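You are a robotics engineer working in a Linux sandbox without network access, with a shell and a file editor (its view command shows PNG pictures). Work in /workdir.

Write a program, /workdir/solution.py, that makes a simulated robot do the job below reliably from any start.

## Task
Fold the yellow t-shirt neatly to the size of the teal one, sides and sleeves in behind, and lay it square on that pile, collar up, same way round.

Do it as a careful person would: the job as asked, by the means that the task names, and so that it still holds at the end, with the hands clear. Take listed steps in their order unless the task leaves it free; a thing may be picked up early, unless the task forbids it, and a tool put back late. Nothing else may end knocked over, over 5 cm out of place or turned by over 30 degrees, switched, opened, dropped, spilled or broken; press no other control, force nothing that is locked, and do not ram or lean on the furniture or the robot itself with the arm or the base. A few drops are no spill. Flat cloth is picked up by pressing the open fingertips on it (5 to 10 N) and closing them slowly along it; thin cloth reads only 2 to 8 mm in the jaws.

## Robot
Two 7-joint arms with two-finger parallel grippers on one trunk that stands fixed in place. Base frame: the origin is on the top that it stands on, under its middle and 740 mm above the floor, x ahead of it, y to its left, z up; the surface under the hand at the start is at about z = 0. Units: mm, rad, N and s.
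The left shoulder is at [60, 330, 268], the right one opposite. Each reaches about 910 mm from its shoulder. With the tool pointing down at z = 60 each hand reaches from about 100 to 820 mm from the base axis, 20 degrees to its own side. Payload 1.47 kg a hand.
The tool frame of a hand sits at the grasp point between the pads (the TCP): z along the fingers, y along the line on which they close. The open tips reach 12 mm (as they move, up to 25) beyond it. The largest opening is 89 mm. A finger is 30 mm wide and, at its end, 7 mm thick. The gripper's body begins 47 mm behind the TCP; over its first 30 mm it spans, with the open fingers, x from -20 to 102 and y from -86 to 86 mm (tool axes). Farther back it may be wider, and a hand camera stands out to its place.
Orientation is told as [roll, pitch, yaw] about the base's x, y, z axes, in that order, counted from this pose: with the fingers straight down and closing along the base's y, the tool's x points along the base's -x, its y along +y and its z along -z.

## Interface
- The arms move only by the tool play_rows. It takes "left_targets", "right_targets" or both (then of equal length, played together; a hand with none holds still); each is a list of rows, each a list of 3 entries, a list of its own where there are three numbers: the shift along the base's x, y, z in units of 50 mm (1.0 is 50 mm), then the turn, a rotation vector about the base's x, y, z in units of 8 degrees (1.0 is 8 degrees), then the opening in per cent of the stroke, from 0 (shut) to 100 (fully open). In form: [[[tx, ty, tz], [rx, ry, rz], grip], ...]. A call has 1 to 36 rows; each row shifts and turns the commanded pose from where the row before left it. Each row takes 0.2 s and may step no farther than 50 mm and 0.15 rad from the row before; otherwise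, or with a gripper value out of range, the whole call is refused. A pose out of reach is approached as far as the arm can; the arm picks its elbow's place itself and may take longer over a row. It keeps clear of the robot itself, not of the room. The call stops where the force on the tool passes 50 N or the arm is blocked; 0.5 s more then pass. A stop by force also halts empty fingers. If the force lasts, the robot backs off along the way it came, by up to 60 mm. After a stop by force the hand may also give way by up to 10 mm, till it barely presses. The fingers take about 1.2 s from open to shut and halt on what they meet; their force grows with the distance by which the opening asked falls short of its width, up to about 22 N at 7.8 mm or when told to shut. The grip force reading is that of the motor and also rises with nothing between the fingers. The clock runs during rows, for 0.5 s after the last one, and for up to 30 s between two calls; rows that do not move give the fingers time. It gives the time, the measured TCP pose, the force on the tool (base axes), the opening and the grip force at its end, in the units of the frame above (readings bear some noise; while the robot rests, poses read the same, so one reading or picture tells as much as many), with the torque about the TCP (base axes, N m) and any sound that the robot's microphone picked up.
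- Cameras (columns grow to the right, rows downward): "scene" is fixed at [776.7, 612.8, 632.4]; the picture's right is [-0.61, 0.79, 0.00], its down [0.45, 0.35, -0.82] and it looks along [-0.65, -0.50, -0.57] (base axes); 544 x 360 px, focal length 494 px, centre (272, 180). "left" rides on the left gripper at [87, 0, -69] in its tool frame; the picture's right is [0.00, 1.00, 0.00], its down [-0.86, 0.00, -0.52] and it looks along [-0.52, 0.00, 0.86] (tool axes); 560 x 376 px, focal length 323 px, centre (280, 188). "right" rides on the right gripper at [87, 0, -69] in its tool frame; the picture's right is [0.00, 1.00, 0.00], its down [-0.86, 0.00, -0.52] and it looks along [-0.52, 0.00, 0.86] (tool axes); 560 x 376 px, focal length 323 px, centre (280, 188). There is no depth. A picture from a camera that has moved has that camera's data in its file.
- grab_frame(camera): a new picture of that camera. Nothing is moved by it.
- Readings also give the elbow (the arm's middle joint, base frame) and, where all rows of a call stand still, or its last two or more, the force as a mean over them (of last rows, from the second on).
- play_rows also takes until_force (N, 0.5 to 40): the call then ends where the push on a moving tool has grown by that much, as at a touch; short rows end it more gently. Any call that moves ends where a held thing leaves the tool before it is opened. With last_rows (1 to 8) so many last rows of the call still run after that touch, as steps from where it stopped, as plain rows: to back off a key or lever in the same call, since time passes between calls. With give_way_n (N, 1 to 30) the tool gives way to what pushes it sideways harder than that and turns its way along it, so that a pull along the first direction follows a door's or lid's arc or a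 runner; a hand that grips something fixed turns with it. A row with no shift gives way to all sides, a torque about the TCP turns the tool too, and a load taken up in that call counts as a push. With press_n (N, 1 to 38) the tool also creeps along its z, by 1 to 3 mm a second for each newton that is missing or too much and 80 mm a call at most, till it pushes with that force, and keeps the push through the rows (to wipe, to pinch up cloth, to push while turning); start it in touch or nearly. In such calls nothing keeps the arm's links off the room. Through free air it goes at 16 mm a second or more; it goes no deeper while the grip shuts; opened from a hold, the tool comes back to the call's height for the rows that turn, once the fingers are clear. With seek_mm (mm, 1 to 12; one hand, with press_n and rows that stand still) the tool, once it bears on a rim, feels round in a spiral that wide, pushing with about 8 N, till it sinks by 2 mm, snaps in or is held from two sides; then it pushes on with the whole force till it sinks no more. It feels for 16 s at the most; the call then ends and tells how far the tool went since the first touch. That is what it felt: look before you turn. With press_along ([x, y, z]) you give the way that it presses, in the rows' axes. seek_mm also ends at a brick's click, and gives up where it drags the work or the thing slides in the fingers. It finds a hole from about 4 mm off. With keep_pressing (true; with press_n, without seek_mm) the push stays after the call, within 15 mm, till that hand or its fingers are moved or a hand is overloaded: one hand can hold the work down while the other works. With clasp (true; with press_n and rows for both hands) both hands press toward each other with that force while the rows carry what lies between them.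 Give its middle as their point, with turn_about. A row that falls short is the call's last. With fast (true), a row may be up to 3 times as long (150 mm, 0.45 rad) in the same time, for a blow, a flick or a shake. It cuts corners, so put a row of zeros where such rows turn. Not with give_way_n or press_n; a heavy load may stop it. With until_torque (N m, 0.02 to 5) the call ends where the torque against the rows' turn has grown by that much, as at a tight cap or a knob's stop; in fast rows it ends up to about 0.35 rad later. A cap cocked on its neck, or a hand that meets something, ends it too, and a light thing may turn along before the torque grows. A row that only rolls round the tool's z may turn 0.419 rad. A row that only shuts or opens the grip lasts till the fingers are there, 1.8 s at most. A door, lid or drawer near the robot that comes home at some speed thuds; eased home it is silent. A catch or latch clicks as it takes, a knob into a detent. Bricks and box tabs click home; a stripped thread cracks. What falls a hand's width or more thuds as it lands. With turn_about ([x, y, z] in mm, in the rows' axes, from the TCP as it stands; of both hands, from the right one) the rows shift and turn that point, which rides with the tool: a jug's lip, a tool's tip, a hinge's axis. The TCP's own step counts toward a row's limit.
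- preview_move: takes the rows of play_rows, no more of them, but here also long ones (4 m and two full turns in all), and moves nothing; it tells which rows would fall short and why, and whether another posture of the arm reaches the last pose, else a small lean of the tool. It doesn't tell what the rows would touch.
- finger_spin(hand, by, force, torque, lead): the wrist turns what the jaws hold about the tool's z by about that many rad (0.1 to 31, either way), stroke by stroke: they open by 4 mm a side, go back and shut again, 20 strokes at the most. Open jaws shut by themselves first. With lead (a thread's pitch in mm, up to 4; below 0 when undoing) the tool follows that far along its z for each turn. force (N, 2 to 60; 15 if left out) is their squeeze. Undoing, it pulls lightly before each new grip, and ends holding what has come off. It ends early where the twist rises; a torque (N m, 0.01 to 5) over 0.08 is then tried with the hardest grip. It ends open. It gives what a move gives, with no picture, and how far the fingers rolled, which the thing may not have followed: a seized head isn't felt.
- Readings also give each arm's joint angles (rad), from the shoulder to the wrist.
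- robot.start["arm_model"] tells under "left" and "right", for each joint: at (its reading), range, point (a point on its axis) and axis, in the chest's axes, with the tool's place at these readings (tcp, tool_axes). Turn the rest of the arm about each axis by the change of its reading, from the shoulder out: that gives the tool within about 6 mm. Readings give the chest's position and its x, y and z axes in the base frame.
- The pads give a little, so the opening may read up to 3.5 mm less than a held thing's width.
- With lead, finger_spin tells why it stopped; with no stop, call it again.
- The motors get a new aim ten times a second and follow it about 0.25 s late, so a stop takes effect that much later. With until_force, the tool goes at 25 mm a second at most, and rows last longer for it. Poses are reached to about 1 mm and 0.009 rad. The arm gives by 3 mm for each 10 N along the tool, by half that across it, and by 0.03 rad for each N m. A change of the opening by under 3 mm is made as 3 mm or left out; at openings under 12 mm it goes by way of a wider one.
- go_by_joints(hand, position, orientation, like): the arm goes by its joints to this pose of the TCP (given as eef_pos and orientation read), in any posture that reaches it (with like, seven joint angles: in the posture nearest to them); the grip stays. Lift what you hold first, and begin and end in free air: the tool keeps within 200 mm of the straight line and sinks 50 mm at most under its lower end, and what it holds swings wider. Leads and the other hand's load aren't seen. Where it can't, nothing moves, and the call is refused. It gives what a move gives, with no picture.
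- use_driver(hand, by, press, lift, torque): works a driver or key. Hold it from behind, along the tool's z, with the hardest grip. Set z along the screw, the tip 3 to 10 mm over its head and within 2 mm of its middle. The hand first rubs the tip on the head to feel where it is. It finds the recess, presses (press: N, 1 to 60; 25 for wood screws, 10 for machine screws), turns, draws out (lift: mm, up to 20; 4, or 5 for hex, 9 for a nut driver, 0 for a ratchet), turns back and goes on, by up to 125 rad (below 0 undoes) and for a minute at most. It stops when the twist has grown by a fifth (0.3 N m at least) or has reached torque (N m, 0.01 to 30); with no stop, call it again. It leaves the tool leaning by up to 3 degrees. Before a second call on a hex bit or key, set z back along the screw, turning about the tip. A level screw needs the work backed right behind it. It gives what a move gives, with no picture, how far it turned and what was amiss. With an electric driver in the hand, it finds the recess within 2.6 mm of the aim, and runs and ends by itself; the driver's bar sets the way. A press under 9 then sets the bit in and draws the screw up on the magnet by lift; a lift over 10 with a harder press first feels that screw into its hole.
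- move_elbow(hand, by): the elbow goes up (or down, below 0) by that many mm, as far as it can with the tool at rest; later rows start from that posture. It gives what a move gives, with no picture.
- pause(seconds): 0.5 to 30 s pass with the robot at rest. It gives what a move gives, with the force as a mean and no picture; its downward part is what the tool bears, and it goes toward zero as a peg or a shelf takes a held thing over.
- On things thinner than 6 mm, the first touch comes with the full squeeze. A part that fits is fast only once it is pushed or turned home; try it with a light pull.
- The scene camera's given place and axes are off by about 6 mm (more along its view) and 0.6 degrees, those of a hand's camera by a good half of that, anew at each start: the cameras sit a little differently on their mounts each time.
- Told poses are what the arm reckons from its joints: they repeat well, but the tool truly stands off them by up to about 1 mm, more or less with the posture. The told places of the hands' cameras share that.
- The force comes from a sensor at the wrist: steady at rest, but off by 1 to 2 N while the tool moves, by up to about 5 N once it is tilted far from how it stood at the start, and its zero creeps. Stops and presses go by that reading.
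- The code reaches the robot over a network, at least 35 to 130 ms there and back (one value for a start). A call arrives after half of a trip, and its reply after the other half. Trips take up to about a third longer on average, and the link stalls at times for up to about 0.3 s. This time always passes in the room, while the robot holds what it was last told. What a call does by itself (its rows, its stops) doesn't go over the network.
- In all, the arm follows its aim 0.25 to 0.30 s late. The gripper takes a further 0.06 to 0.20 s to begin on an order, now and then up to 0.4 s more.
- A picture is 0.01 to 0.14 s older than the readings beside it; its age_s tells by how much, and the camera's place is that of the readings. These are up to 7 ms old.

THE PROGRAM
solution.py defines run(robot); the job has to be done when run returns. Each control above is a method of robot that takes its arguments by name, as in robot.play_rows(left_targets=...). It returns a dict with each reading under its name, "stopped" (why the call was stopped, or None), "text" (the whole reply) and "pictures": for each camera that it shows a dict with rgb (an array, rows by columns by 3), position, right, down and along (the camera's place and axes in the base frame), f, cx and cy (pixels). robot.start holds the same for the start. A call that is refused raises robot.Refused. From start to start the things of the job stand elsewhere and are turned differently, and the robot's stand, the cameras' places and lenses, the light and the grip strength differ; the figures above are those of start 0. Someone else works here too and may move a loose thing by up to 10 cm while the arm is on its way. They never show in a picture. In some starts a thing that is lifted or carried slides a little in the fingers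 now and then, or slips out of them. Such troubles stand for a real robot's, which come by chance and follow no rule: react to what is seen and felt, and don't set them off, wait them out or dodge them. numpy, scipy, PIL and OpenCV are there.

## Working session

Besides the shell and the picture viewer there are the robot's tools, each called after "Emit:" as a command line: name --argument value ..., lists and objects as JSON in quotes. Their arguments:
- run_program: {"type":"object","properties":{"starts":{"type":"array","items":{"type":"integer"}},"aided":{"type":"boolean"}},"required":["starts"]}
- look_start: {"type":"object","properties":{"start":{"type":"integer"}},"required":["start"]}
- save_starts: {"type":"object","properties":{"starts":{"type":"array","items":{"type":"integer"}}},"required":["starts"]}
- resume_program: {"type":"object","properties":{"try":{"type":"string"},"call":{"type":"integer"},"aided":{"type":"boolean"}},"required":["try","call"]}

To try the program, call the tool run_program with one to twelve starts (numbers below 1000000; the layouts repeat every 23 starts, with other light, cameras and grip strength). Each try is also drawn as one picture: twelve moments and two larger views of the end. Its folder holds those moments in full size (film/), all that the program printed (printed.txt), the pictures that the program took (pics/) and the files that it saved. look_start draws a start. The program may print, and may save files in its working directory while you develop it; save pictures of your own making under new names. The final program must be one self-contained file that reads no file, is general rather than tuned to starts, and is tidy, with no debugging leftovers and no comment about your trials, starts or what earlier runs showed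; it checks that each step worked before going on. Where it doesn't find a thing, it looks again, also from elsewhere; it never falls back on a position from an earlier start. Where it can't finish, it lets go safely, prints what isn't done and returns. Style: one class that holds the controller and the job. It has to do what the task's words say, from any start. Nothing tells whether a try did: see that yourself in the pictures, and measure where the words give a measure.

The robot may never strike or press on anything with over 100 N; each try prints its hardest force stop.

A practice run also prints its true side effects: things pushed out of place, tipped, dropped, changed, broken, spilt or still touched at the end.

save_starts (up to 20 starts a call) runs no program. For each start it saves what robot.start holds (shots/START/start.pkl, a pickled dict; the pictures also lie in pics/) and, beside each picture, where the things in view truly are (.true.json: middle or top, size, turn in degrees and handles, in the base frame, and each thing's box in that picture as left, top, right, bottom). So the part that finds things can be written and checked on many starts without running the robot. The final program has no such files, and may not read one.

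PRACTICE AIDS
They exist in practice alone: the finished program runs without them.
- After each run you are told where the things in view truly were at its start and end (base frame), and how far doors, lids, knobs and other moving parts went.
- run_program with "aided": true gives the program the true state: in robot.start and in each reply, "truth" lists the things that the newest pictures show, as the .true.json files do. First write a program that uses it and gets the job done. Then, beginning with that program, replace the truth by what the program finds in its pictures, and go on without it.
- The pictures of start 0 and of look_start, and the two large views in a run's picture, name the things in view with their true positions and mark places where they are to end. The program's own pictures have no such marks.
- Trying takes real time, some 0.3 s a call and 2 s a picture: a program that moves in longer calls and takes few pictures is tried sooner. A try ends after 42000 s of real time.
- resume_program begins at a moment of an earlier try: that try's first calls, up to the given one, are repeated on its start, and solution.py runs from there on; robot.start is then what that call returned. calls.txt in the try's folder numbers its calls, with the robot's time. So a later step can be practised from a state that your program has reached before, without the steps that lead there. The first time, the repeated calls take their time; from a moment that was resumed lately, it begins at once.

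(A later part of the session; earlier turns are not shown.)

View /tmp/s.png

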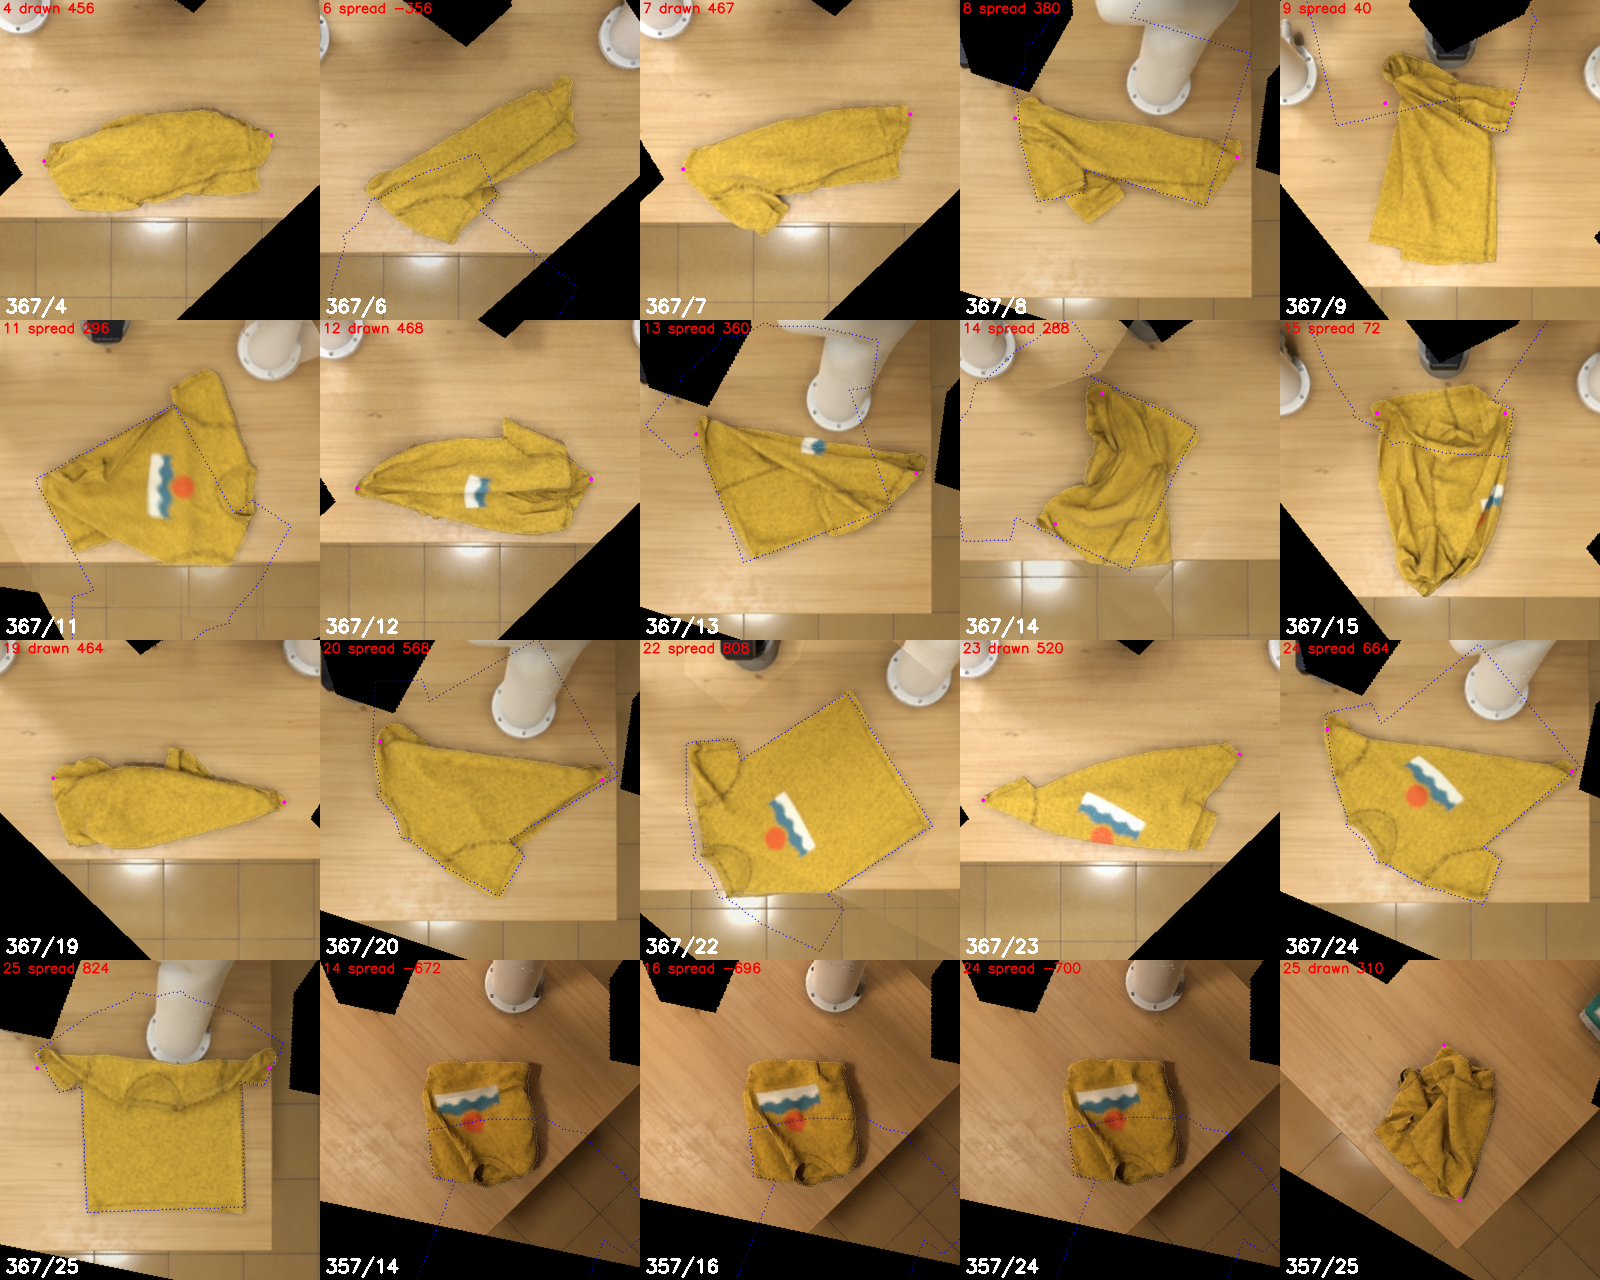

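```bash
cd /workdir && wc -l main.py && sed -n 1,420p main.py
```

```text
1540 main.py
"""Spread the yellow t-shirt, fold it to the size of the teal one and lay it on that pile.

Places and directions on the table are complex numbers, x + iy in mm.  Places on the shirt are
u + iv: u across from its middle, v down from its collar.  A Frame maps the one to the other.
"""
import contextlib
import itertools
from collections import namedtuple

import cv2
import numpy as np
from scipy.ndimage import distance_transform_edt
from scipy.spatial import cKDTree
from scipy.spatial.transform import Rotation

HANDS = ("left", "right")
OTHER = {"left": "right", "right": "left"}
SIDE = {"left": 1, "right": -1}
DOWN = np.diag([-1.0, 1.0, -1.0])
STROKE = 89.0
TIP = 24.0
TIP_BY_GAP = (22, 44, 62, 89), (24.5, 23.3, 20.0, 12.0)
FINGER = 7.0
HOVER = 75.0
PILE_TOP = 42.0
PILE_RIM = 10 + 14j
POSTURE = [-0.87, -0.58, 0.0, 2.29, 0.0, 1.43, 0.0]

QUARTERS = 1j ** np.arange(4)
CELL = 2.0
CORNER = -200 - 900j
GRID = CORNER + CELL * (np.arange(640)[:, None] + 1j * np.arange(1000))

COLLAR, SHOULDER, SLEEVE, CUFF, ARMPIT, HEM = 49 + 0j, 140 + 44j, 248 + 112j, 204 + 196j, 160 + 186j, 158 + 437j
HALF = np.array([10j, COLLAR, 55 + 12j, SHOULDER, SLEEVE, CUFF, ARMPIT, HEM])
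PATTERN = np.r_[HALF, -HALF[:0:-1].conj()]

# One half of the table area that the shirt brushes over when it is laid down behind two hands.
DIAGONAL_DRAPE = np.array([250 + 20j, 170 - 310j])
SLEEVE_DRAPE = np.array([240 + 20j, 240 - 60j, 170 - 90j, 170 - 330j])
SIDE_DRAPE = np.array([190 + 20j, 220 - 300j, 170 - 400j])
HEM_DRAPE = np.array([160 + 20j, 160 - 225j, 215 - 225j, 225 - 360j, 130 - 422j])

# Shares of its length and of its height at the poses of a stroke that folds the cloth over.
FOLDING_STROKE = (0.04, 0.3), (0.22, 0.8), (0.5, 1), (0.78, 0.75), (0.96, 0.25), (1, 0)

Pose = namedtuple("Pose", "at height yaw lean gap", defaults=(None, None, None, None, None))
Grasp = namedtuple("Grasp", "edge out depth gap")
Plan = namedtuple("Plan", "grasps level flight carry")
Lay = namedtuple("Lay", "cost grasps frame side span drape swap", defaults=[False])
View = namedtuple("View", "seen cloth ink teal rim")
Top = namedtuple("Top", "frame size rim printed")


class Hitch(Exception):
    """A step did not work out."""


class Frame(namedtuple("Frame", "origin turn")):
    """A place and a direction on the table, or arrays of them."""

    def world(self, w):
        return self.origin + self.turn * w

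    def local(self, z):
        return (z - self.origin) / self.turn

    def pick(self, index):
        return Frame(self.origin[index], self.turn[index])

    def joined(self, other):
        return Frame(np.append(self.origin, other.origin), np.append(self.turn, other.turn))

    def off(self, other):
        """How far this frame is from another, counting a radian as 150 mm."""
        return np.abs(self.origin - other.origin) + 150 * np.abs(self.turn - other.turn)

    def advanced(self, shift, angle):
        """This frame after a steady motion, given in its own axes."""
        chord = shift * np.exp(0.5j * angle) * np.sinc(angle / 2 / np.pi)
        return Frame(self.world(chord), self.turn * np.exp(1j * angle))

    def motion_to(self, goal):
        """The steady motion, as shift and angle, that takes this frame to another."""
        angle = np.angle(goal.turn / self.turn)
        return self.local(goal.origin) * np.exp(-0.5j * angle) / np.sinc(angle / 2 / np.pi), angle


def row(gap, shift=(0, 0, 0), spin=(0, 0, 0)):
    """A row for play_rows from the gap of the jaws and a shift in mm and a rotation vector in degrees."""
    return [np.divide(shift, 50).tolist(), np.divide(spin, 8).tolist(), float(gap / STROKE * 100)]


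def unit(z):
    return z / np.maximum(np.abs(z), 1e-9)


def along(z, direction):
    return (z * np.conj(direction)).real


def across(z, direction):
    return (z * np.conj(direction)).imag


def flank(w, side):
    """A place on the shirt, mirrored if side is -1."""
    return side * np.real(w) + 1j * np.imag(w)


def xy(z):
    return np.stack([np.real(z), np.imag(z)], -1)


def nearest(angle, to, period=2 * np.pi):
    """An angle, changed by whole periods to lie near another."""
    return to + (angle - to + period / 2) % period - period / 2


def short(margin, wanted=0.0):
    """By how much a margin falls short of what is wanted."""
    return np.maximum(wanted - margin, 0.0)


def pinch_cost(margin):
    return short(margin, 12) + 0.1 * short(margin, 70)


def combinations(*axes):
    return [axis.ravel() for axis in np.meshgrid(*axes)]


def best_few(cost, frames, count, spacing=80.0):
    """Indices of the cheapest frames that differ clearly from one another."""
    cost, found = cost.copy(), []
    for _ in range(count):
        found.append(cost.argmin())
        cost[frames.off(frames.pick(found[-1])) < spacing] = np.inf
    return np.array(found)


def miss(frames, goal):
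    """Cost of leaving the pile at some frames and not at its goal."""
    shift, turn = np.abs(frames.origin - goal.origin), np.abs(frames.turn - goal.turn)
    return 0.4 * shift + 50 * turn + 3 * short(22 - shift) + 300 * short(0.22 - turn)


def off_segment(z, a, b):
    return np.abs(a + (b - a) * np.clip(((z - a) / (b - a + 1e-9)).real, 0, 1) - z)


def trace(polygon, step):
    """Evenly spaced points round a closed polygon."""
    loop = np.r_[polygon, polygon[:1]]
    length = np.r_[0, np.cumsum(np.abs(np.diff(loop)))]
    return np.interp(np.arange(0, length[-1] - step / 2, step), length, loop)


def cells(z):
    """Rows and columns of places in a map of the table."""
    k = (np.asarray(z) - CORNER) / CELL
    return (np.rint(k.real).astype(int).clip(0, GRID.shape[0] - 1),
            np.rint(k.imag).astype(int).clip(0, GRID.shape[1] - 1))


def paint(polygon):
    rows, columns = cells(polygon)
    return cv2.fillPoly(np.zeros(GRID.shape, np.uint8), [np.c_[columns, rows].astype(np.int32)], 1) > 0


def morph(mask, operation, size):
    disc = cv2.getStructuringElement(cv2.MORPH_ELLIPSE, (int(size / CELL) | 1,) * 2)
    return cv2.morphologyEx(mask.astype(np.uint8), operation, disc) > 0


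def outline(mask):
    """The anticlockwise rim of the largest patch in a map, or None."""
    contours = cv2.findContours(mask.astype(np.uint8), cv2.RETR_EXTERNAL, cv2.CHAIN_APPROX_NONE)[0]
    contour = max(contours, key=cv2.contourArea, default=None)
    if contour is None or cv2.contourArea(contour) * CELL ** 2 < 900:
        return None
    rim = GRID[contour[:, 0, 1], contour[:, 0, 0]]
    rim = (np.roll(rim, 1) + rim + np.roll(rim, -1)) / 3
    return trace(rim if across(np.roll(rim, -1), rim).sum() > 0 else rim[::-1], 4.0)


def corners(rim, reach=7, least=0.6):
    """Place, outward direction and sharpness of the convex corners of a rim."""
    ahead, behind = unit(np.roll(rim, -reach) - rim), unit(rim - np.roll(rim, reach))
    bend = np.angle(ahead * behind.conj())
    peak = np.max([np.roll(bend, k) for k in range(-reach, reach + 1)], axis=0)
    return [(rim[k], unit(behind[k] - ahead[k]), bend[k]) for k in np.nonzero((bend == peak) & (bend > least))[0]]


def register(rim, shape, frame, limits=(30, 20, 14, 10, 8, 8)):
    """Move a frame so that the polygon lies on the rim; gives the frame and the rim points that agree."""
    points = trace(shape, 4.0)
    tangents, tree = unit(np.roll(points, -1) - np.roll(points, 1)), cKDTree(xy(points))
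    heading = unit(np.roll(rim, -3) - np.roll(rim, 3))
    for limit in limits:
        w = frame.local(rim)
        distance, k = tree.query(xy(w))
        agree = (distance < limit) & (along(heading / frame.turn, tangents[k]) > 0.9)
        if agree.sum() < 10:
            break
        w, k = w[agree], k[agree]
        middle, normal = w.mean(), 1j * tangents[k]
        system = np.c_[normal.real, normal.imag, along(1j * (w - middle), normal) / 100]
        step = np.linalg.solve(system.T @ system + np.eye(3), system.T @ along(w - points[k], normal))
        twist = np.exp(1j * step[2] / 100)
        frame = Frame(frame.world(middle * (1 - twist) + step[0] + 1j * step[1]), frame.turn * twist)
    return frame, agree


class ShirtFolder:
    """Drives the two arms and does the job one step at a time, with a look at the result after each step."""

    PATIENCE = 1800.0            # s, after which the job is given up
    REFOLDS = 2                  # how often a shirt that lies badly on the pile is folded anew
    MISFIT = 45.0                # largest error in the outline of a partly folded shirt
    AWKWARD = 380.0              # folding cost above which a flat shirt is rather laid out anew
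    FLAW = 22.0                  # largest error in the edges of the shirt on the pile

    PINCH_PRESS = 7.0            # N
    CORNER_GRASP = (34.0, 50.0)  # the inner finger's depth in the cloth, and the gap of the jaws
    SIDE_GRASP = (24.0, 39.0)
    HEM_GRASP = (24.0, 40.0)
    PACKET_GRASP = (45.0, 62.0)

    SIDE_ARC, HALF_ARC = 0.33, 0.3    # height of a folding stroke as a share of its length
    SIDE_ALLOW, HALF_ALLOW = 3.0, 6.0  # cloth taken up by a crease

    PACKET_INSET = 24.0          # distance of the grasps from the sides of the folded shirt
    PACKET_TILT = 0.12           # lean of the fingers that take it
    PACKET_PEEL = 110.0          # how far the hands go towards the collar as they lift it
    PACKET_SWING = 1.5           # largest turn while it is carried
    PACKET_DRAG = 15.0           # how far it is drawn over the pile to straighten it
    PACKET_DROP = 22.0           # height above the pile at which it is let go

    SLIDE_PRESS = 18.0           # N, so that the shirts of the pile slide as one
    PUSH_LEAN = 0.08             # nearly upright fingers do not wedge under the pile
    PUSH_HEIGHT = -7.0           # leaves the open fingertips just above the table
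    GYRATION = 140.0             # how strongly the pushed pile resists turning

    def __init__(self, robot):
        self.robot = robot
        self.state = robot.start
        self.base = {h: complex(*robot.start["arm_model"][h]["point"][0][:2]) for h in HANDS}
        self.gap = {h: STROKE for h in HANDS}
        self.holding = set()
        self.edges = []          # outward normal and distance of each edge of the table

        self.pile = None         # frame of the pile
        self.size = None
        self.home = None         # frame of the pile where it belongs
        self.touched = False     # whether the robot may have moved the pile since it was last measured
        self.barred = []         # moves of the pile that the arms could not make

        self.view = None         # latest map of the shirt
        self.spot = None         # where to look for it
        self.ends = []           # where the hands last let go of it
        self.frame = None        # its frame, once it is recognised
        self.unfit = []          # frames in which it could not be folded, or the pile not be loaded
        self.folds = []
        self.stacked = False
        self.seat = None         # motion from the stacked shirt's frame to the pile's
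        self.neat = False

        self.draws = self.lays = self.swaps = self.restarts = self.refolds = self.retry = 0
        self.attempts = []

    # ------------------------------------------------------------------ moving

    def bearing(self, hand, at):
        return np.angle(at - self.base[hand])

    def tool(self, hand):
        """Measured place and rotation of the tool frame."""
        turn = Rotation.from_euler("xyz", self.state[hand + "_orientation"]).as_matrix() @ DOWN
        return np.array(self.state[hand + "_eef_pos"], float), turn

    def pose(self, hand):
        """Measured pose: the fingertips' place, the side the camera is on and the way the fingers lean."""
        place, turn = self.tool(hand)
        tip = place + TIP * turn[:, 2]
        at = complex(*tip[:2])
        lean = unit(complex(*turn[:2, 2])) * np.arccos(np.clip(-turn[2, 2], -1, 1))
        upright = Rotation.from_rotvec([-lean.imag, lean.real, 0]).apply(turn[:, 0])
        wound = self.bearing(hand, at) + SIDE[hand] * self.state[hand + "_joint angles"][6]
        return Pose(at, tip[2], nearest(np.arctan2(upright[1], upright[0]), wound), lean, self.gap[hand])

    @staticmethod
    def tool_at(pose):
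        turn = Rotation.from_rotvec([pose.lean.imag, -pose.lean.real, 0]) * Rotation.from_euler("z", pose.yaw + np.pi)
        turn = turn.as_matrix() @ DOWN
        return np.r_[xy(pose.at), pose.height] - TIP * turn[:, 2], turn

    def stretch_lean(self, hand, at, height):
        """The least lean of the fingers away from the arm's base with which the arm reaches a place."""
        lean = np.radians(np.arange(71))
        out = abs(at - self.base[hand]) - 271 * np.sin(lean) - 76 * np.cos(lean)
        wrist = np.hypot(out, height - 268 + 271 * np.cos(lean) - 76 * np.sin(lean))
        return lean[np.argmin(wrist.clip(615))] * unit(at - self.base[hand])

    def complete(self, hand, path):
        """Fill what the poses of a path leave open from the pose before; the lean comes from the reach."""
        poses = [self.pose(hand)]
        for pose in path:
            lean = pose.lean
            pose = Pose(*(old if new is None else new for new, old in zip(pose, poses[-1])))
            if lean is None:
                pose = pose._replace(lean=self.stretch_lean(hand, pose.at, pose.height))
            poses.append(pose)
        return poses

    def rows(self, paths, step, turn, dwell=0):
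        """Rows for play_rows that take the hands along paths of equally many poses."""
        poses = {h: self.complete(h, path) for h, path in paths.items()}
        rows = {h: [] for h in paths}
        last = {h: self.tool(h) for h in paths}
        for k in range(len(next(iter(paths.values())))):
            legs = {h: (poses[h][k], poses[h][k + 1]) for h in paths}
            count = int(max(max(np.hypot(abs(b.at - a.at), b.height - a.height) / step,
                                (abs(b.yaw - a.yaw) + abs(b.lean - a.lean)) / turn) for a, b in legs.values())) + 1
            for (h, (a, b)), share in itertools.product(legs.items(), np.arange(1, count + 1) / count):
                place, rotation = self.tool_at(Pose(*(p + (q - p) * share for p, q in zip(a, b))))
                spin = Rotation.from_matrix(rotation @ last[h][1].T).as_rotvec(degrees=True)
                rows[h].append(row(b.gap, place - last[h][0], spin))
                last[h] = place, rotation
        return {h: rows[h] + [row(poses[h][-1].gap)] * dwell for h in paths}

    def play(self, rows, **options):
        """Run rows, in as many calls as it takes; False if cloth that merely clung to empty fingers ended them."""
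        for k in range(0, len(next(iter(rows.values()))), 36):
            part = {h: r[k:k + 36] for h, r in rows.items()}
            self.state = self.robot.play_rows(**{h + "_targets": r for h, r in part.items()}, **options)
            self.gap.update({h: r[-1][2] * STROKE / 100 for h, r in part.items()})
            if self.state["stopped"]:
                if "until_force" in options:
                    break
                if self.holding or "left the tool" not in self.state["stopped"]:
                    raise Hitch(self.state["stopped"])
                return False
        return True

    def move(self, paths, step=45.0, dwell=0, **options):
        """Follow the paths; checks that the hands arrived and still hold what they held."""
        poses = {h: self.complete(h, path) for h, path in paths.items()}
        self.touched |= any(self.off_pile(pose.at) < 250 for hand in self.holding & set(poses) for pose in poses[hand])
        if not self.play(self.rows(paths, step, 0.135, dwell), **options):
            track = np.array([[(*xy(p.at), p.height) for p in path] for path in poses.values()])
            now = np.array([[(*xy(p.at), p.height)] for p in map(self.pose, poses)])
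            legs, done = np.diff(track, axis=1), now - track[:, :-1]
            detour = np.linalg.norm(done, axis=2) + np.linalg.norm(legs - done, axis=2) - np.linalg.norm(legs, axis=2)
            reached = detour.sum(axis=0).argmin()
            return self.move({h: path[reached + 1:] for h, path in poses.items()}, step, dwell, **options)
        for hand in self.holding:
            if self.gap[hand] == 0 and self.state[hand + "_gripper_width"] < 0.7:
                raise Hitch(f"the cloth slipped from the {hand} hand")
        for hand, path in poses.items():
            now = self.pose(hand)
            if not options and np.hypot(abs(now.at - path[-1].at), now.height - path[-1].height) > 30:
                raise Hitch(f"the {hand} hand fell short")

    def feasible(self, paths):
        rows = self.rows(paths, 400.0, 1.0)
        try:
            reply = self.robot.preview_move(**{h + "_targets": r[:36] for h, r in rows.items()})
        except self.robot.Refused:
            return True
        return "fall short" not in reply["text"]

    def swing(self, hand, start, end, heights):
        """Poses at the given heights on the way from one place to another, round the arm's base and the mast."""
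        base, poses = self.base[hand], []
        for k, height in enumerate(heights):
            share = (k + 1) / (len(heights) + 1)
            radius = np.interp(share, (0, 1), (abs(start - base), abs(end - base)))
            angle = np.interp(share, (0, 1), (self.bearing(hand, start), self.bearing(hand, end)))
            at = base + max(radius, 250) * np.exp(1j * angle)
            poses.append(Pose(max(at.real, min(170, 340 - 1.2 * abs(at.imag))) + 1j * at.imag, height))
        return poses

    def raised(self, hand, height, shift=0j):
        """The pose of a hand at another height, leaning no less than the reach demands."""
        now = self.pose(hand)
        at = now.at + shift
        return Pose(at, height, lean=max(now.lean, self.stretch_lean(hand, at, height), key=abs))

    def flight(self, hand, goal):
        """Poses that take a hand to a goal, well above the table."""
        now, goal = self.pose(hand), self.complete(hand, [goal])[-1]
        path, shares = [self.raised(hand, max(now.height, HOVER + 25))], np.array([1, 2]) / 3
        heights = np.maximum(now.height + (goal.height - now.height) * shares, HOVER + 45)
        for share, pose in zip(shares, self.swing(hand, now.at, goal.at, heights)):
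            lean = max(now.lean + (goal.lean - now.lean) * share, self.stretch_lean(hand, *pose[:2]), key=abs)
            path.append(pose._replace(yaw=now.yaw + (goal.yaw - now.yaw) * share, lean=lean, gap=goal.gap))
        return path + [goal]

    def rest(self, hand):
        angle = SIDE[hand] * np.radians(50)
        return Pose(self.base[hand] + 310 * np.exp(1j * angle), 300.0, angle, 0j, STROKE)

    def approach(self, goals, then=None):
        """Flight paths to the goals if they, and the paths to follow, can be run; an idle hand makes way."""
        paths = {h: self.flight(h, goal) + (then[h] if then else []) for h, goal in goals.items()}
        idle = [h for h in HANDS if h not in goals and h not in self.holding]
        for hand in idle:
            paths[hand] = self.flight(hand, self.rest(hand)) + [Pose()] * (len(paths[OTHER[hand]]) - 4)
        return {h: path[:4] for h, path in paths.items()} if self.feasible(paths) else None

    def fly(self, goals):
        paths = self.approach(goals)
        if paths is None and not self.holding:
            self.park()
            paths = self.approach(goals)
        if paths is None:
            raise Hitch("no clear way for the arms")
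        self.move(paths)
```

```bash
cd /workdir && sed -n 420,800p main.py
```

```text
    def park(self):
        """Take both hands out of the way and the arms into their usual posture."""
        for hands in (HANDS, HANDS[:1], HANDS[1:]):
            low = {h: [self.raised(h, HOVER + 50)] for h in hands if self.pose(h).height < HOVER}
            try:
                if low:
                    self.move(low)
            except Hitch:
                for hand in low:
                    self.raise_elbow(hand)
        for hands in (HANDS, HANDS[:1], HANDS[1:], HANDS[:1]):
            paths = {h: self.flight(h, self.rest(h)) for h in hands if not self.resting(h)}
            if paths and self.feasible(paths):
                with contextlib.suppress(Hitch):
                    self.move(paths)
        for hand in sorted(HANDS, key=lambda h: abs(self.pose(h).at - self.base[h])):
            if not self.resting(hand) or np.abs(np.subtract(self.state[hand + "_joint angles"], POSTURE)).max() > 0.3:
                place, turn = self.tool_at(self.rest(hand))
                angles = Rotation.from_matrix(turn @ DOWN).as_euler("xyz")
                with contextlib.suppress(self.robot.Refused):
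                    self.state = self.robot.go_by_joints(hand=hand, position=place.tolist(),
                                                         orientation=angles.tolist(), like=POSTURE)

    def raise_elbow(self, hand):
        if abs(self.state[hand + "_joint angles"][2]) > 0.4:
            with contextlib.suppress(self.robot.Refused):
                self.state = self.robot.move_elbow(hand=hand, by=300)

    def resting(self, hand):
        return abs(self.pose(hand).at - self.rest(hand).at) < 20

    # ------------------------------------------------------------------ seeing

    def picture(self, hand, level=0.0):
        """Maps of one camera's colours on the plane at a height, and of where they are valid."""
        shot = self.robot.grab_frame(camera=hand)["pictures"][hand]
        rgb = np.asarray(shot["rgb"], np.float32)
        rays = np.dstack([GRID.real, GRID.imag, np.full(GRID.shape, level)]) - shot["position"]
        depth = np.maximum(rays @ shot["along"], 1.0)
        columns = (shot["cx"] - 0.5 + shot["f"] * (rays @ shot["right"]) / depth).astype(np.float32)
        rows = (shot["cy"] - 0.5 + shot["f"] * (rays @ shot["down"]) / depth).astype(np.float32)
        free = np.ones(rgb.shape[:2], np.float32)
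        if self.gap[hand] < STROKE - 5:
            free[212:] = 0
        finger = np.array([[0, 376], [30, 340], [100, 232], [160, 232], [182, 310], [155, 376]])
        cv2.fillPoly(free, [finger, finger * [-1, 1] + [rgb.shape[1], 0]], 0)
        rgb, free = (cv2.remap(image, columns, rows, cv2.INTER_LINEAR) for image in (rgb, free))
        return rgb + 4, free > 0.99

    def interpret(self, pictures):
        """Sort the colours of pictures into yellow cloth, its print and the teal shirt."""
        votes, count = np.zeros((3,) + GRID.shape), 0
        for rgb, valid in pictures:
            red, green, blue = np.log(cv2.GaussianBlur(rgb, (0, 0), 0.7)).transpose(2, 0, 1)
            warmth, yellowness = red - green, green - blue - 0.7 * (red - green)
            wood = valid & (warmth > 0.05) & (yellowness < 0.55)
            level = np.clip(np.median(yellowness[wood]), 0.15, 0.4) if wood.any() else 0.28
            lit = np.maximum(red, green) > np.log(45)
            yellow = (yellowness > level + 0.33) & (warmth > 0.03) & (red > np.log(28))
            ink = lit & (((warmth > 0.62) & (yellowness < 0.3)) | (green - blue < 0.24))
            votes += np.stack([yellow, ink, (warmth < -0.3) & (green > np.log(30))]) * valid
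            count = count + valid
        yellow, ink, teal = votes > 0.49 * np.maximum(count, 1)
        yellow = morph(yellow & (self.on_table(GRID) > -12), cv2.MORPH_OPEN, 6)
        ink &= morph(yellow, cv2.MORPH_CLOSE, 64)
        rim = outline(morph(yellow | ink, cv2.MORPH_CLOSE, 10))
        cloth = np.zeros(GRID.shape, bool) if rim is None else paint(rim)
        return View(count > 0, cloth, ink & cloth, teal & ~cloth, rim)

    def lookout(self, hand, at, height, back=40.0):
        """A pose, so far back towards the arm's base, from which the camera sees a place above the fingers."""
        base, out = self.base[hand], unit(at - self.base[hand])
        spot = base + np.clip(abs(at - base) - back, 260, 640) * out
        spot = max(spot.real, min(200, 400 - 1.2 * abs(spot.imag))) + 1j * spot.imag
        sight = at - spot - 42 * out
        lean = np.radians(22) * out + unit(sight) * np.arctan2(abs(sight), height + 120)
        lean += out * short(along(lean, out), abs(self.stretch_lean(hand, spot, height)))
        return Pose(spot, height, self.bearing(hand, at), lean, STROKE)

    def nearer_hand(self, at):
        return min(HANDS, key=lambda h: abs(abs(at - self.base[h]) - 400))

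    def look(self, at, level=3.0, height=500.0):
        """Map the shirt round a place, from further poses for as long as part of it is out of sight."""
        hand, pictures = self.nearer_hand(at), []
        for attempt in range(4):
            self.fly({hand: self.lookout(hand, at, height)})
            pictures.append(self.picture(hand, level))
            view = self.view = self.interpret(pictures)
            if view.rim is None:
                break
            hidden = morph(view.cloth, cv2.MORPH_DILATE, 16) & ~view.seen
            if not hidden.any():
                break
            at = GRID[hidden].mean() + 70j * unit(at - self.base[hand]) * (attempt - 1) * (attempt > 0)
        return view

    def survey(self):
        """Look over the whole table for its edges and the shirt; gives the middle of what shows of the pile."""
        pictures = []
        for spot, lean in ((340 + 200j, 31), (310 + 560j, 35), (570 + 200j, 40)):
            spots = {"left": spot, "right": spot.conjugate()}
            self.fly({h: Pose(at, 480.0, self.bearing(h, at), np.radians(lean) * unit(at - self.base[h]), STROKE)
                      for h, at in spots.items()})
            pictures += [self.picture(h) for h in HANDS]
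        self.edges = []
        self.find_edges(pictures, [self.interpret([p]) for p in pictures])
        view = self.interpret(pictures)
        if view.rim is None:
            raise Hitch("the shirt is not to be seen")
        self.spot, teal = view.rim.mean(), outline(view.teal & (self.on_table(GRID) > 0))
        return self.spot if teal is None or self.stacked else teal.mean()

    def find_edges(self, pictures, views):
        """The table's edges are the long straight lines where the brightness falls away from the robot."""
        places, falls = [], []
        for (rgb, valid), view in zip(pictures, views):
            light = cv2.GaussianBlur(cv2.medianBlur(np.log(rgb[::2, ::2, 0]), 5), (0, 0), 1)
            fall = -(np.gradient(light, axis=0) + 1j * np.gradient(light, axis=1))
            bare = morph(valid, cv2.MORPH_ERODE, 36) & ~morph(view.cloth | view.teal, cv2.MORPH_DILATE, 70)
            keep = bare[::2, ::2] & (np.abs(fall) > 0.02)
            places.append(GRID[::2, ::2][keep])
            falls.append(unit(fall[keep]) * np.minimum(np.abs(fall[keep]) / 0.05, 1))
        places, falls = np.concatenate(places), np.concatenate(falls)

        def strongest(normal):
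            distance, vote = along(places, normal), along(falls, normal)
            keep = (np.abs(vote) > 0.96 * np.abs(falls)) & (distance > 250) & (self.on_table(places) > -20)
            votes = np.convolve(np.bincount((distance[keep] / 4).astype(int), vote[keep], 400), np.ones(3), "same")
            return votes.max(), normal, 4.0 * votes.argmax() + 2

        lines = [strongest(np.exp(1j * angle)) for angle in np.radians(np.arange(-120, 121))]
        _, normal, distance = max(lines, key=lambda line: line[0])
        self.edges.append((normal, distance))
        for side in (1j, -1j, -1):
            votes, side_normal, side_distance = strongest(normal * side)
            if votes > 150:
                self.edges.append((side_normal, side_distance))

    def top_shirt(self, at):
        """Frame, size and outline of the top shirt of the pile, or None; its middle is at 0, its collar towards -v."""
        hand = self.nearer_hand(at)
        for back in (40, 100, -20):
            self.fly({hand: self.lookout(hand, at, 330.0, back)})
            view = self.interpret([self.picture(hand, PILE_TOP + (12 if self.stacked else -4))])
            plain = view.cloth & ~view.ink if self.stacked else view.teal & (self.on_table(GRID) > -20)
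            rim = outline(morph(plain, cv2.MORPH_CLOSE, 12))
            if rim is None:
                continue
            hull = cv2.convexHull(xy(rim).astype(np.float32))
            top, at = paint(hull[:, 0] @ [1, 1j]), rim.mean()
            printed = GRID[morph(top, cv2.MORPH_ERODE, 24) & ~plain & ~(view.cloth & ~view.ink)]
            middle, size, angle = cv2.minAreaRect(hull)
            if (morph(top, cv2.MORPH_DILATE, 12) & ~view.seen).any() or min(size) < 150 or not len(printed):
                continue
            middle, turn = complex(*middle), np.exp(1j * np.radians(angle))
            quarter = max(range(4), key=lambda k: ((printed.mean() - middle) / (turn * 1j ** k)).imag)
            size = complex(*(size[::-1] if quarter % 2 else size))
            return Top(Frame(middle, turn * 1j ** quarter), size, rim, printed)
        return None

    def measure_pile(self, at):
        """Measure the pile near a place; False if it does not show whole there."""
        top = self.top_shirt(at)
        if top is None or self.pile and not self.stacked and abs(top.size + PILE_RIM - self.size) > 16:
            return False
        if self.pile is None:
            self.home, self.size = top.frame, top.size + PILE_RIM
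        self.pile = top.frame.advanced(*self.seat) if self.stacked else top.frame
        return True

    def find_pile(self):
        """Measure the pile where it should be, or else wherever it is; False if the shirt covers part of it."""
        if self.pile and self.measure_pile(self.pile.origin):
            return True
        at = self.survey()
        if self.measure_pile(at):
            return True
        if self.pile is None or self.stacked:
            raise Hitch("the pile cannot be measured")
        if self.off_pile(at) > 0:
            self.pile = self.pile._replace(origin=at)
        return False

    def track_pile(self):
        """Find the pile; if someone else has moved it, its place has moved with it."""
        before = self.pile
        if self.find_pile():
            if before and not self.touched and self.pile.off(before) > 15:
                self.home = Frame(self.home.origin + self.pile.origin - before.origin,
                                  self.home.turn * self.pile.turn / before.turn)
            self.touched = False

    def recognise(self, ends):
        """Score and frame of the pattern's best fit: to all the cloth, or to what lies behind the ends let go."""
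        view = self.view
        if ends:
            line = unit(ends[1] - ends[0])
            line *= np.sign(across(GRID[view.cloth].mean() - ends[0], line))
        inner = GRID[paint(500 + PATTERN)][::37] - 500
        inner = inner[np.abs(inner.real) < 150]
        rim = view.rim[self.on_table(view.rim) > 6]
        best, landmarks = (-np.inf, None), corners(trace(PATTERN, 4.0), least=1.1)
        for (place, out, _), (corner, bisector, _) in itertools.product(corners(view.rim), landmarks):
            frame, agree = register(rim, PATTERN, Frame(place - out / bisector * corner, out / bisector))
            spots = frame.world(inner)
            missing = (self.on_table(spots) > 6) & ~view.cloth[cells(spots)]
            score = agree.sum() - missing.sum()
            if ends:
                agree, missing = agree[across(rim - ends[0], line) > 25], missing[across(spots - ends[0], line) > 50]
                score = max(score, agree.sum() - missing.sum())
            if 4.0 * score > best[0]:
                best = (4.0 * score, frame)
        return best

    # ------------------------------------------------------------------ room and reach

    def on_table(self, z):
        return np.min([distance - along(z, normal) for normal, distance in self.edges] or [np.abs(z) * 0 + 999], axis=0)

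    def off_pile(self, z):
        w = self.pile.local(z)
        x, y = np.abs(w.real) - self.size.real / 2, np.abs(w.imag) - self.size.imag / 2
        return np.hypot(np.maximum(x, 0), np.maximum(y, 0)) + np.minimum(np.maximum(x, y), 0) - 8

    def off_feet(self, z):
        return np.min([np.abs(z - 10) - 55] + [np.abs(z - base) - 65 for base in self.base.values()], axis=0)

    def clear(self, z):
        return np.minimum(self.off_pile(z), self.off_feet(z))

    def brushing(self, frame, half):
        """How far cloth would reach into the pile if it covered a symmetric polygon."""
        rim = trace(np.r_[half, -half[::-1].conj()], 50.0)
        points = np.r_[rim, (rim[::4] + rim.mean()) / 2]
        return short(np.min([self.off_pile(frame.world(w)) for w in points], axis=0), 10)

    def reach(self, hand, z, far=740.0):
        radius = np.abs(z - self.base[hand])
        return np.min([radius - 205, far - radius, np.abs(z) - 130, np.abs(z - self.base[OTHER[hand]]) - 230,
                       np.real(z) - np.minimum(110, 180 - 1.2 * SIDE[hand] * np.imag(z))], axis=0)

    def pinchable(self, hand, z):
        return np.min([self.reach(hand, z), self.on_table(z) - 22, self.clear(z) - 18], axis=0)

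    def apart(self, left, right):
        """By how much the arms clear each other with their hands at these places."""
        a, b = self.base["left"], self.base["right"]
        gap = np.minimum(off_segment(left, b, right), off_segment(right, a, left))
        crossed = (across(b - a, left - a) * across(right - a, left - a) < 0) & \
                  (across(a - b, right - b) * across(left - b, right - b) < 0)
        return np.where(crossed, -gap, gap) - 125

    def by_both(self, left, right):
        return np.min([self.pinchable("left", left), self.pinchable("right", right), self.apart(left, right)], axis=0)

    def by_either(self, *places):
        return np.max([np.min([self.pinchable(h, z) for z in places], axis=0) for h in HANDS], axis=0)

    def by_pair(self, *stages):
        """Margin of the better way to give two hands the pairs of places, one pair after the other."""
        return np.maximum(np.min([self.by_both(a, b) for a, b in stages], axis=0),
                          np.min([self.by_both(b, a) for a, b in stages], axis=0))

    @staticmethod
    def placements(step=15, side=450):
        """Frames all over the table before the robot, turned every way."""
        x, y, angle = combinations(np.arange(60, 750, step), np.arange(-side, side + 1, step), np.arange(0, 360, 10))
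        return Frame(x + 1j * y, np.exp(1j * np.radians(angle)))

    # ------------------------------------------------------------------ handling cloth

    def yaws(self, hand, path, closings, slack):
        """Yaws along a path that close the jaws along the given lines, or within slack of them, the best first."""
        bearings = np.array([self.bearing(hand, pose.at) for pose in path])
        chain = [np.angle(1j * closings[0])]
        for closing in closings[1:]:
            chain.append(nearest(np.angle(1j * closing), chain[-1], np.pi))
        twists = sorted((np.array(chain) + k * np.pi - bearings for k in range(-2, 3)), key=lambda t: np.abs(t).max())
        limits = np.r_[2.95, np.full(len(path) - 1, 2.9 if slack < 1 else 2.5)]
        return [bearings + np.clip(t, -limits, limits)
                for t in twists if abs(t[0]) < 3.4 and np.abs(t).max() < 3.0 + slack]

    def hands_clear(self, left, right):
        """Whether the arms, the grippers and their cameras keep off each other in two poses."""
        parts, radii = np.array([0, 80, 40j, -40j]), np.array([52, 30, 26, 26])
        a, b = (pose.at + np.exp(1j * pose.yaw) * parts for pose in (left, right))
        return (np.abs(a[:, None] - b) > radii[:, None] + radii + 8).all() and self.apart(left.at, right.at) > -50

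    @staticmethod
    def jaw(grasp):
        """Where the fingers meet when they have pinched up the cloth."""
        return grasp.edge - grasp.out * (grasp.depth - FINGER)

    def footing(self, grasp):
        """The height of what the fingers press on for a grasp, or None if they would hit the pile's edge."""
        inner, outer = (self.off_pile(grasp.edge + grasp.out * (reach - grasp.depth + np.array([15j, -15j])))
                        for reach in (-FINGER / 2, grasp.gap + 1.5 * FINGER))
        return PILE_TOP if inner.max() < -14 else 0.0 if min(inner.min(), outer.min()) > 2 else None

    def plan_take(self, grasps, carry, closings, slack=0.55, tilt=0.0):
        """The flight to some grasps and the carry that is to follow, with yaws that the arms can run, or None."""
        level, *others = {self.footing(grasp) for grasp in grasps.values()}
        if level is None or others:
            return None
        paths, yaws = {}, []
        for hand, (edge, out, depth, gap) in grasps.items():
            at = edge + out * (gap / 2 + FINGER / 2 - depth)
            paths[hand] = [Pose(at, level, lean=-out * tilt if tilt else None, gap=gap)] + carry.get(hand, [])
            yaws.append(self.yaws(hand, paths[hand], [out] + closings.get(hand, []), slack))
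        for choice in itertools.product(*yaws):
            turned = {h: [p._replace(yaw=y) for p, y in zip(paths[h], chain)] for h, chain in zip(grasps, choice)}
            if len(grasps) == 2 and not all(self.hands_clear(*poses) for poses in zip(*turned.values())):
                continue
            flight = self.approach({h: path[0]._replace(height=level + HOVER) for h, path in turned.items()}, turned)
            if flight:
                shut = {h: [p._replace(gap=0.0) for p in path[1:]] for h, path in turned.items()}
                return Plan(grasps, level, flight, shut)
        return None

    def take(self, plan, thickness, trust):
        """Fly to the grasps, correct them from close by, by no more than trust, and pinch; gives the corrections."""
        grasps, level, flight, _ = plan
        self.touched |= self.off_pile(self.view.rim).min() < 150
        self.move(flight)
        errors = {h: self.sight(h, grasps[h].edge, level + thickness / 2) for h in grasps}
        errors = {h: unit(error) * min(abs(error), trust) for h, error in errors.items()}
        above = {h: flight[h][-1]._replace(at=flight[h][-1].at + errors[h]) for h in grasps}
        self.move({h: [above[h]._replace(height=level + thickness + rest) for rest in (25, 12, 4, 0)] for h in grasps})
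        self.pinch(grasps)
        return errors

    def sight(self, hand, spot, level):
        """From close by, how far the edge of the cloth lies from where the map has it."""
        close = self.interpret([self.picture(hand, level)])
        top, left = cells(spot)
        maps = [np.pad((2 * view.cloth - 1.0) * view.seen, size)[top:top + 2 * size + 1, left:left + 2 * size + 1]
                for view, size in ((close, 38), (self.view, 25))]
        match = cv2.matchTemplate(*(m.astype(np.float32) for m in maps), cv2.TM_CCORR)
        area = cv2.matchTemplate(*(np.abs(m).astype(np.float32) for m in maps), cv2.TM_CCORR)
        shifts = CELL * (np.arange(-13, 14)[:, None] + 1j * np.arange(-13, 14))
        match = match / np.maximum(area, 500) - 0.002 * np.abs(shifts)
        if match.max() < 0.55:
            raise Hitch("the shirt is not where it was")
        return shifts.flat[match.argmax()]

    def press(self, hands, force):
        """Lower the fingertips until they bear on what is under them."""
        for _ in range(6):
            self.play({h: [row(self.gap[h])] * 4 for h in hands}, press_n=force)
            if min(self.state[h + "_contact_force"][2] for h in hands) > force / 2:
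                return
        raise Hitch("the fingers found nothing to press on")

    def pinch(self, grasps):
        """Press the open tips on the table and sweep the outer finger up to the inner one."""
        for _ in range(3):
            self.press(grasps, self.PINCH_PRESS)
            rows, count = {}, int(max(self.gap[h] for h in grasps) / 8) + 1
            for hand, grasp in grasps.items():
                gaps = np.linspace(self.gap[hand], 0, count + 1)
                sweep = max(gaps[0] - FINGER, 0) / 2 / count
                rises = np.diff(np.interp(gaps, *TIP_BY_GAP)) - sweep * short(along(self.pose(hand).lean, grasp.out))
                rows[hand] = [row(gap, np.r_[xy(-grasp.out * sweep), rise]) for gap, rise in zip(gaps[1:], rises)]
                rows[hand] += [row(0.0)] * 2
            try:
                self.play(rows, press_n=self.PINCH_PRESS)
            except Hitch:
                self.gap.update({h: self.state[h + "_gripper_width"] for h in grasps})
                continue
            self.holding |= set(grasps)
            if min(self.state[h + "_gripper_width"] for h in grasps) > 0.7:
                return
            break
        raise Hitch("the fingers caught no cloth")

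    def release(self, tabs):
        """Open the jaws and stroke each pinched-up tab flat, the way and length given."""
        self.holding -= set(tabs)
        self.move({h: [Pose(lean=self.pose(h).lean, gap=30.0)] for h in tabs}, dwell=1)
```

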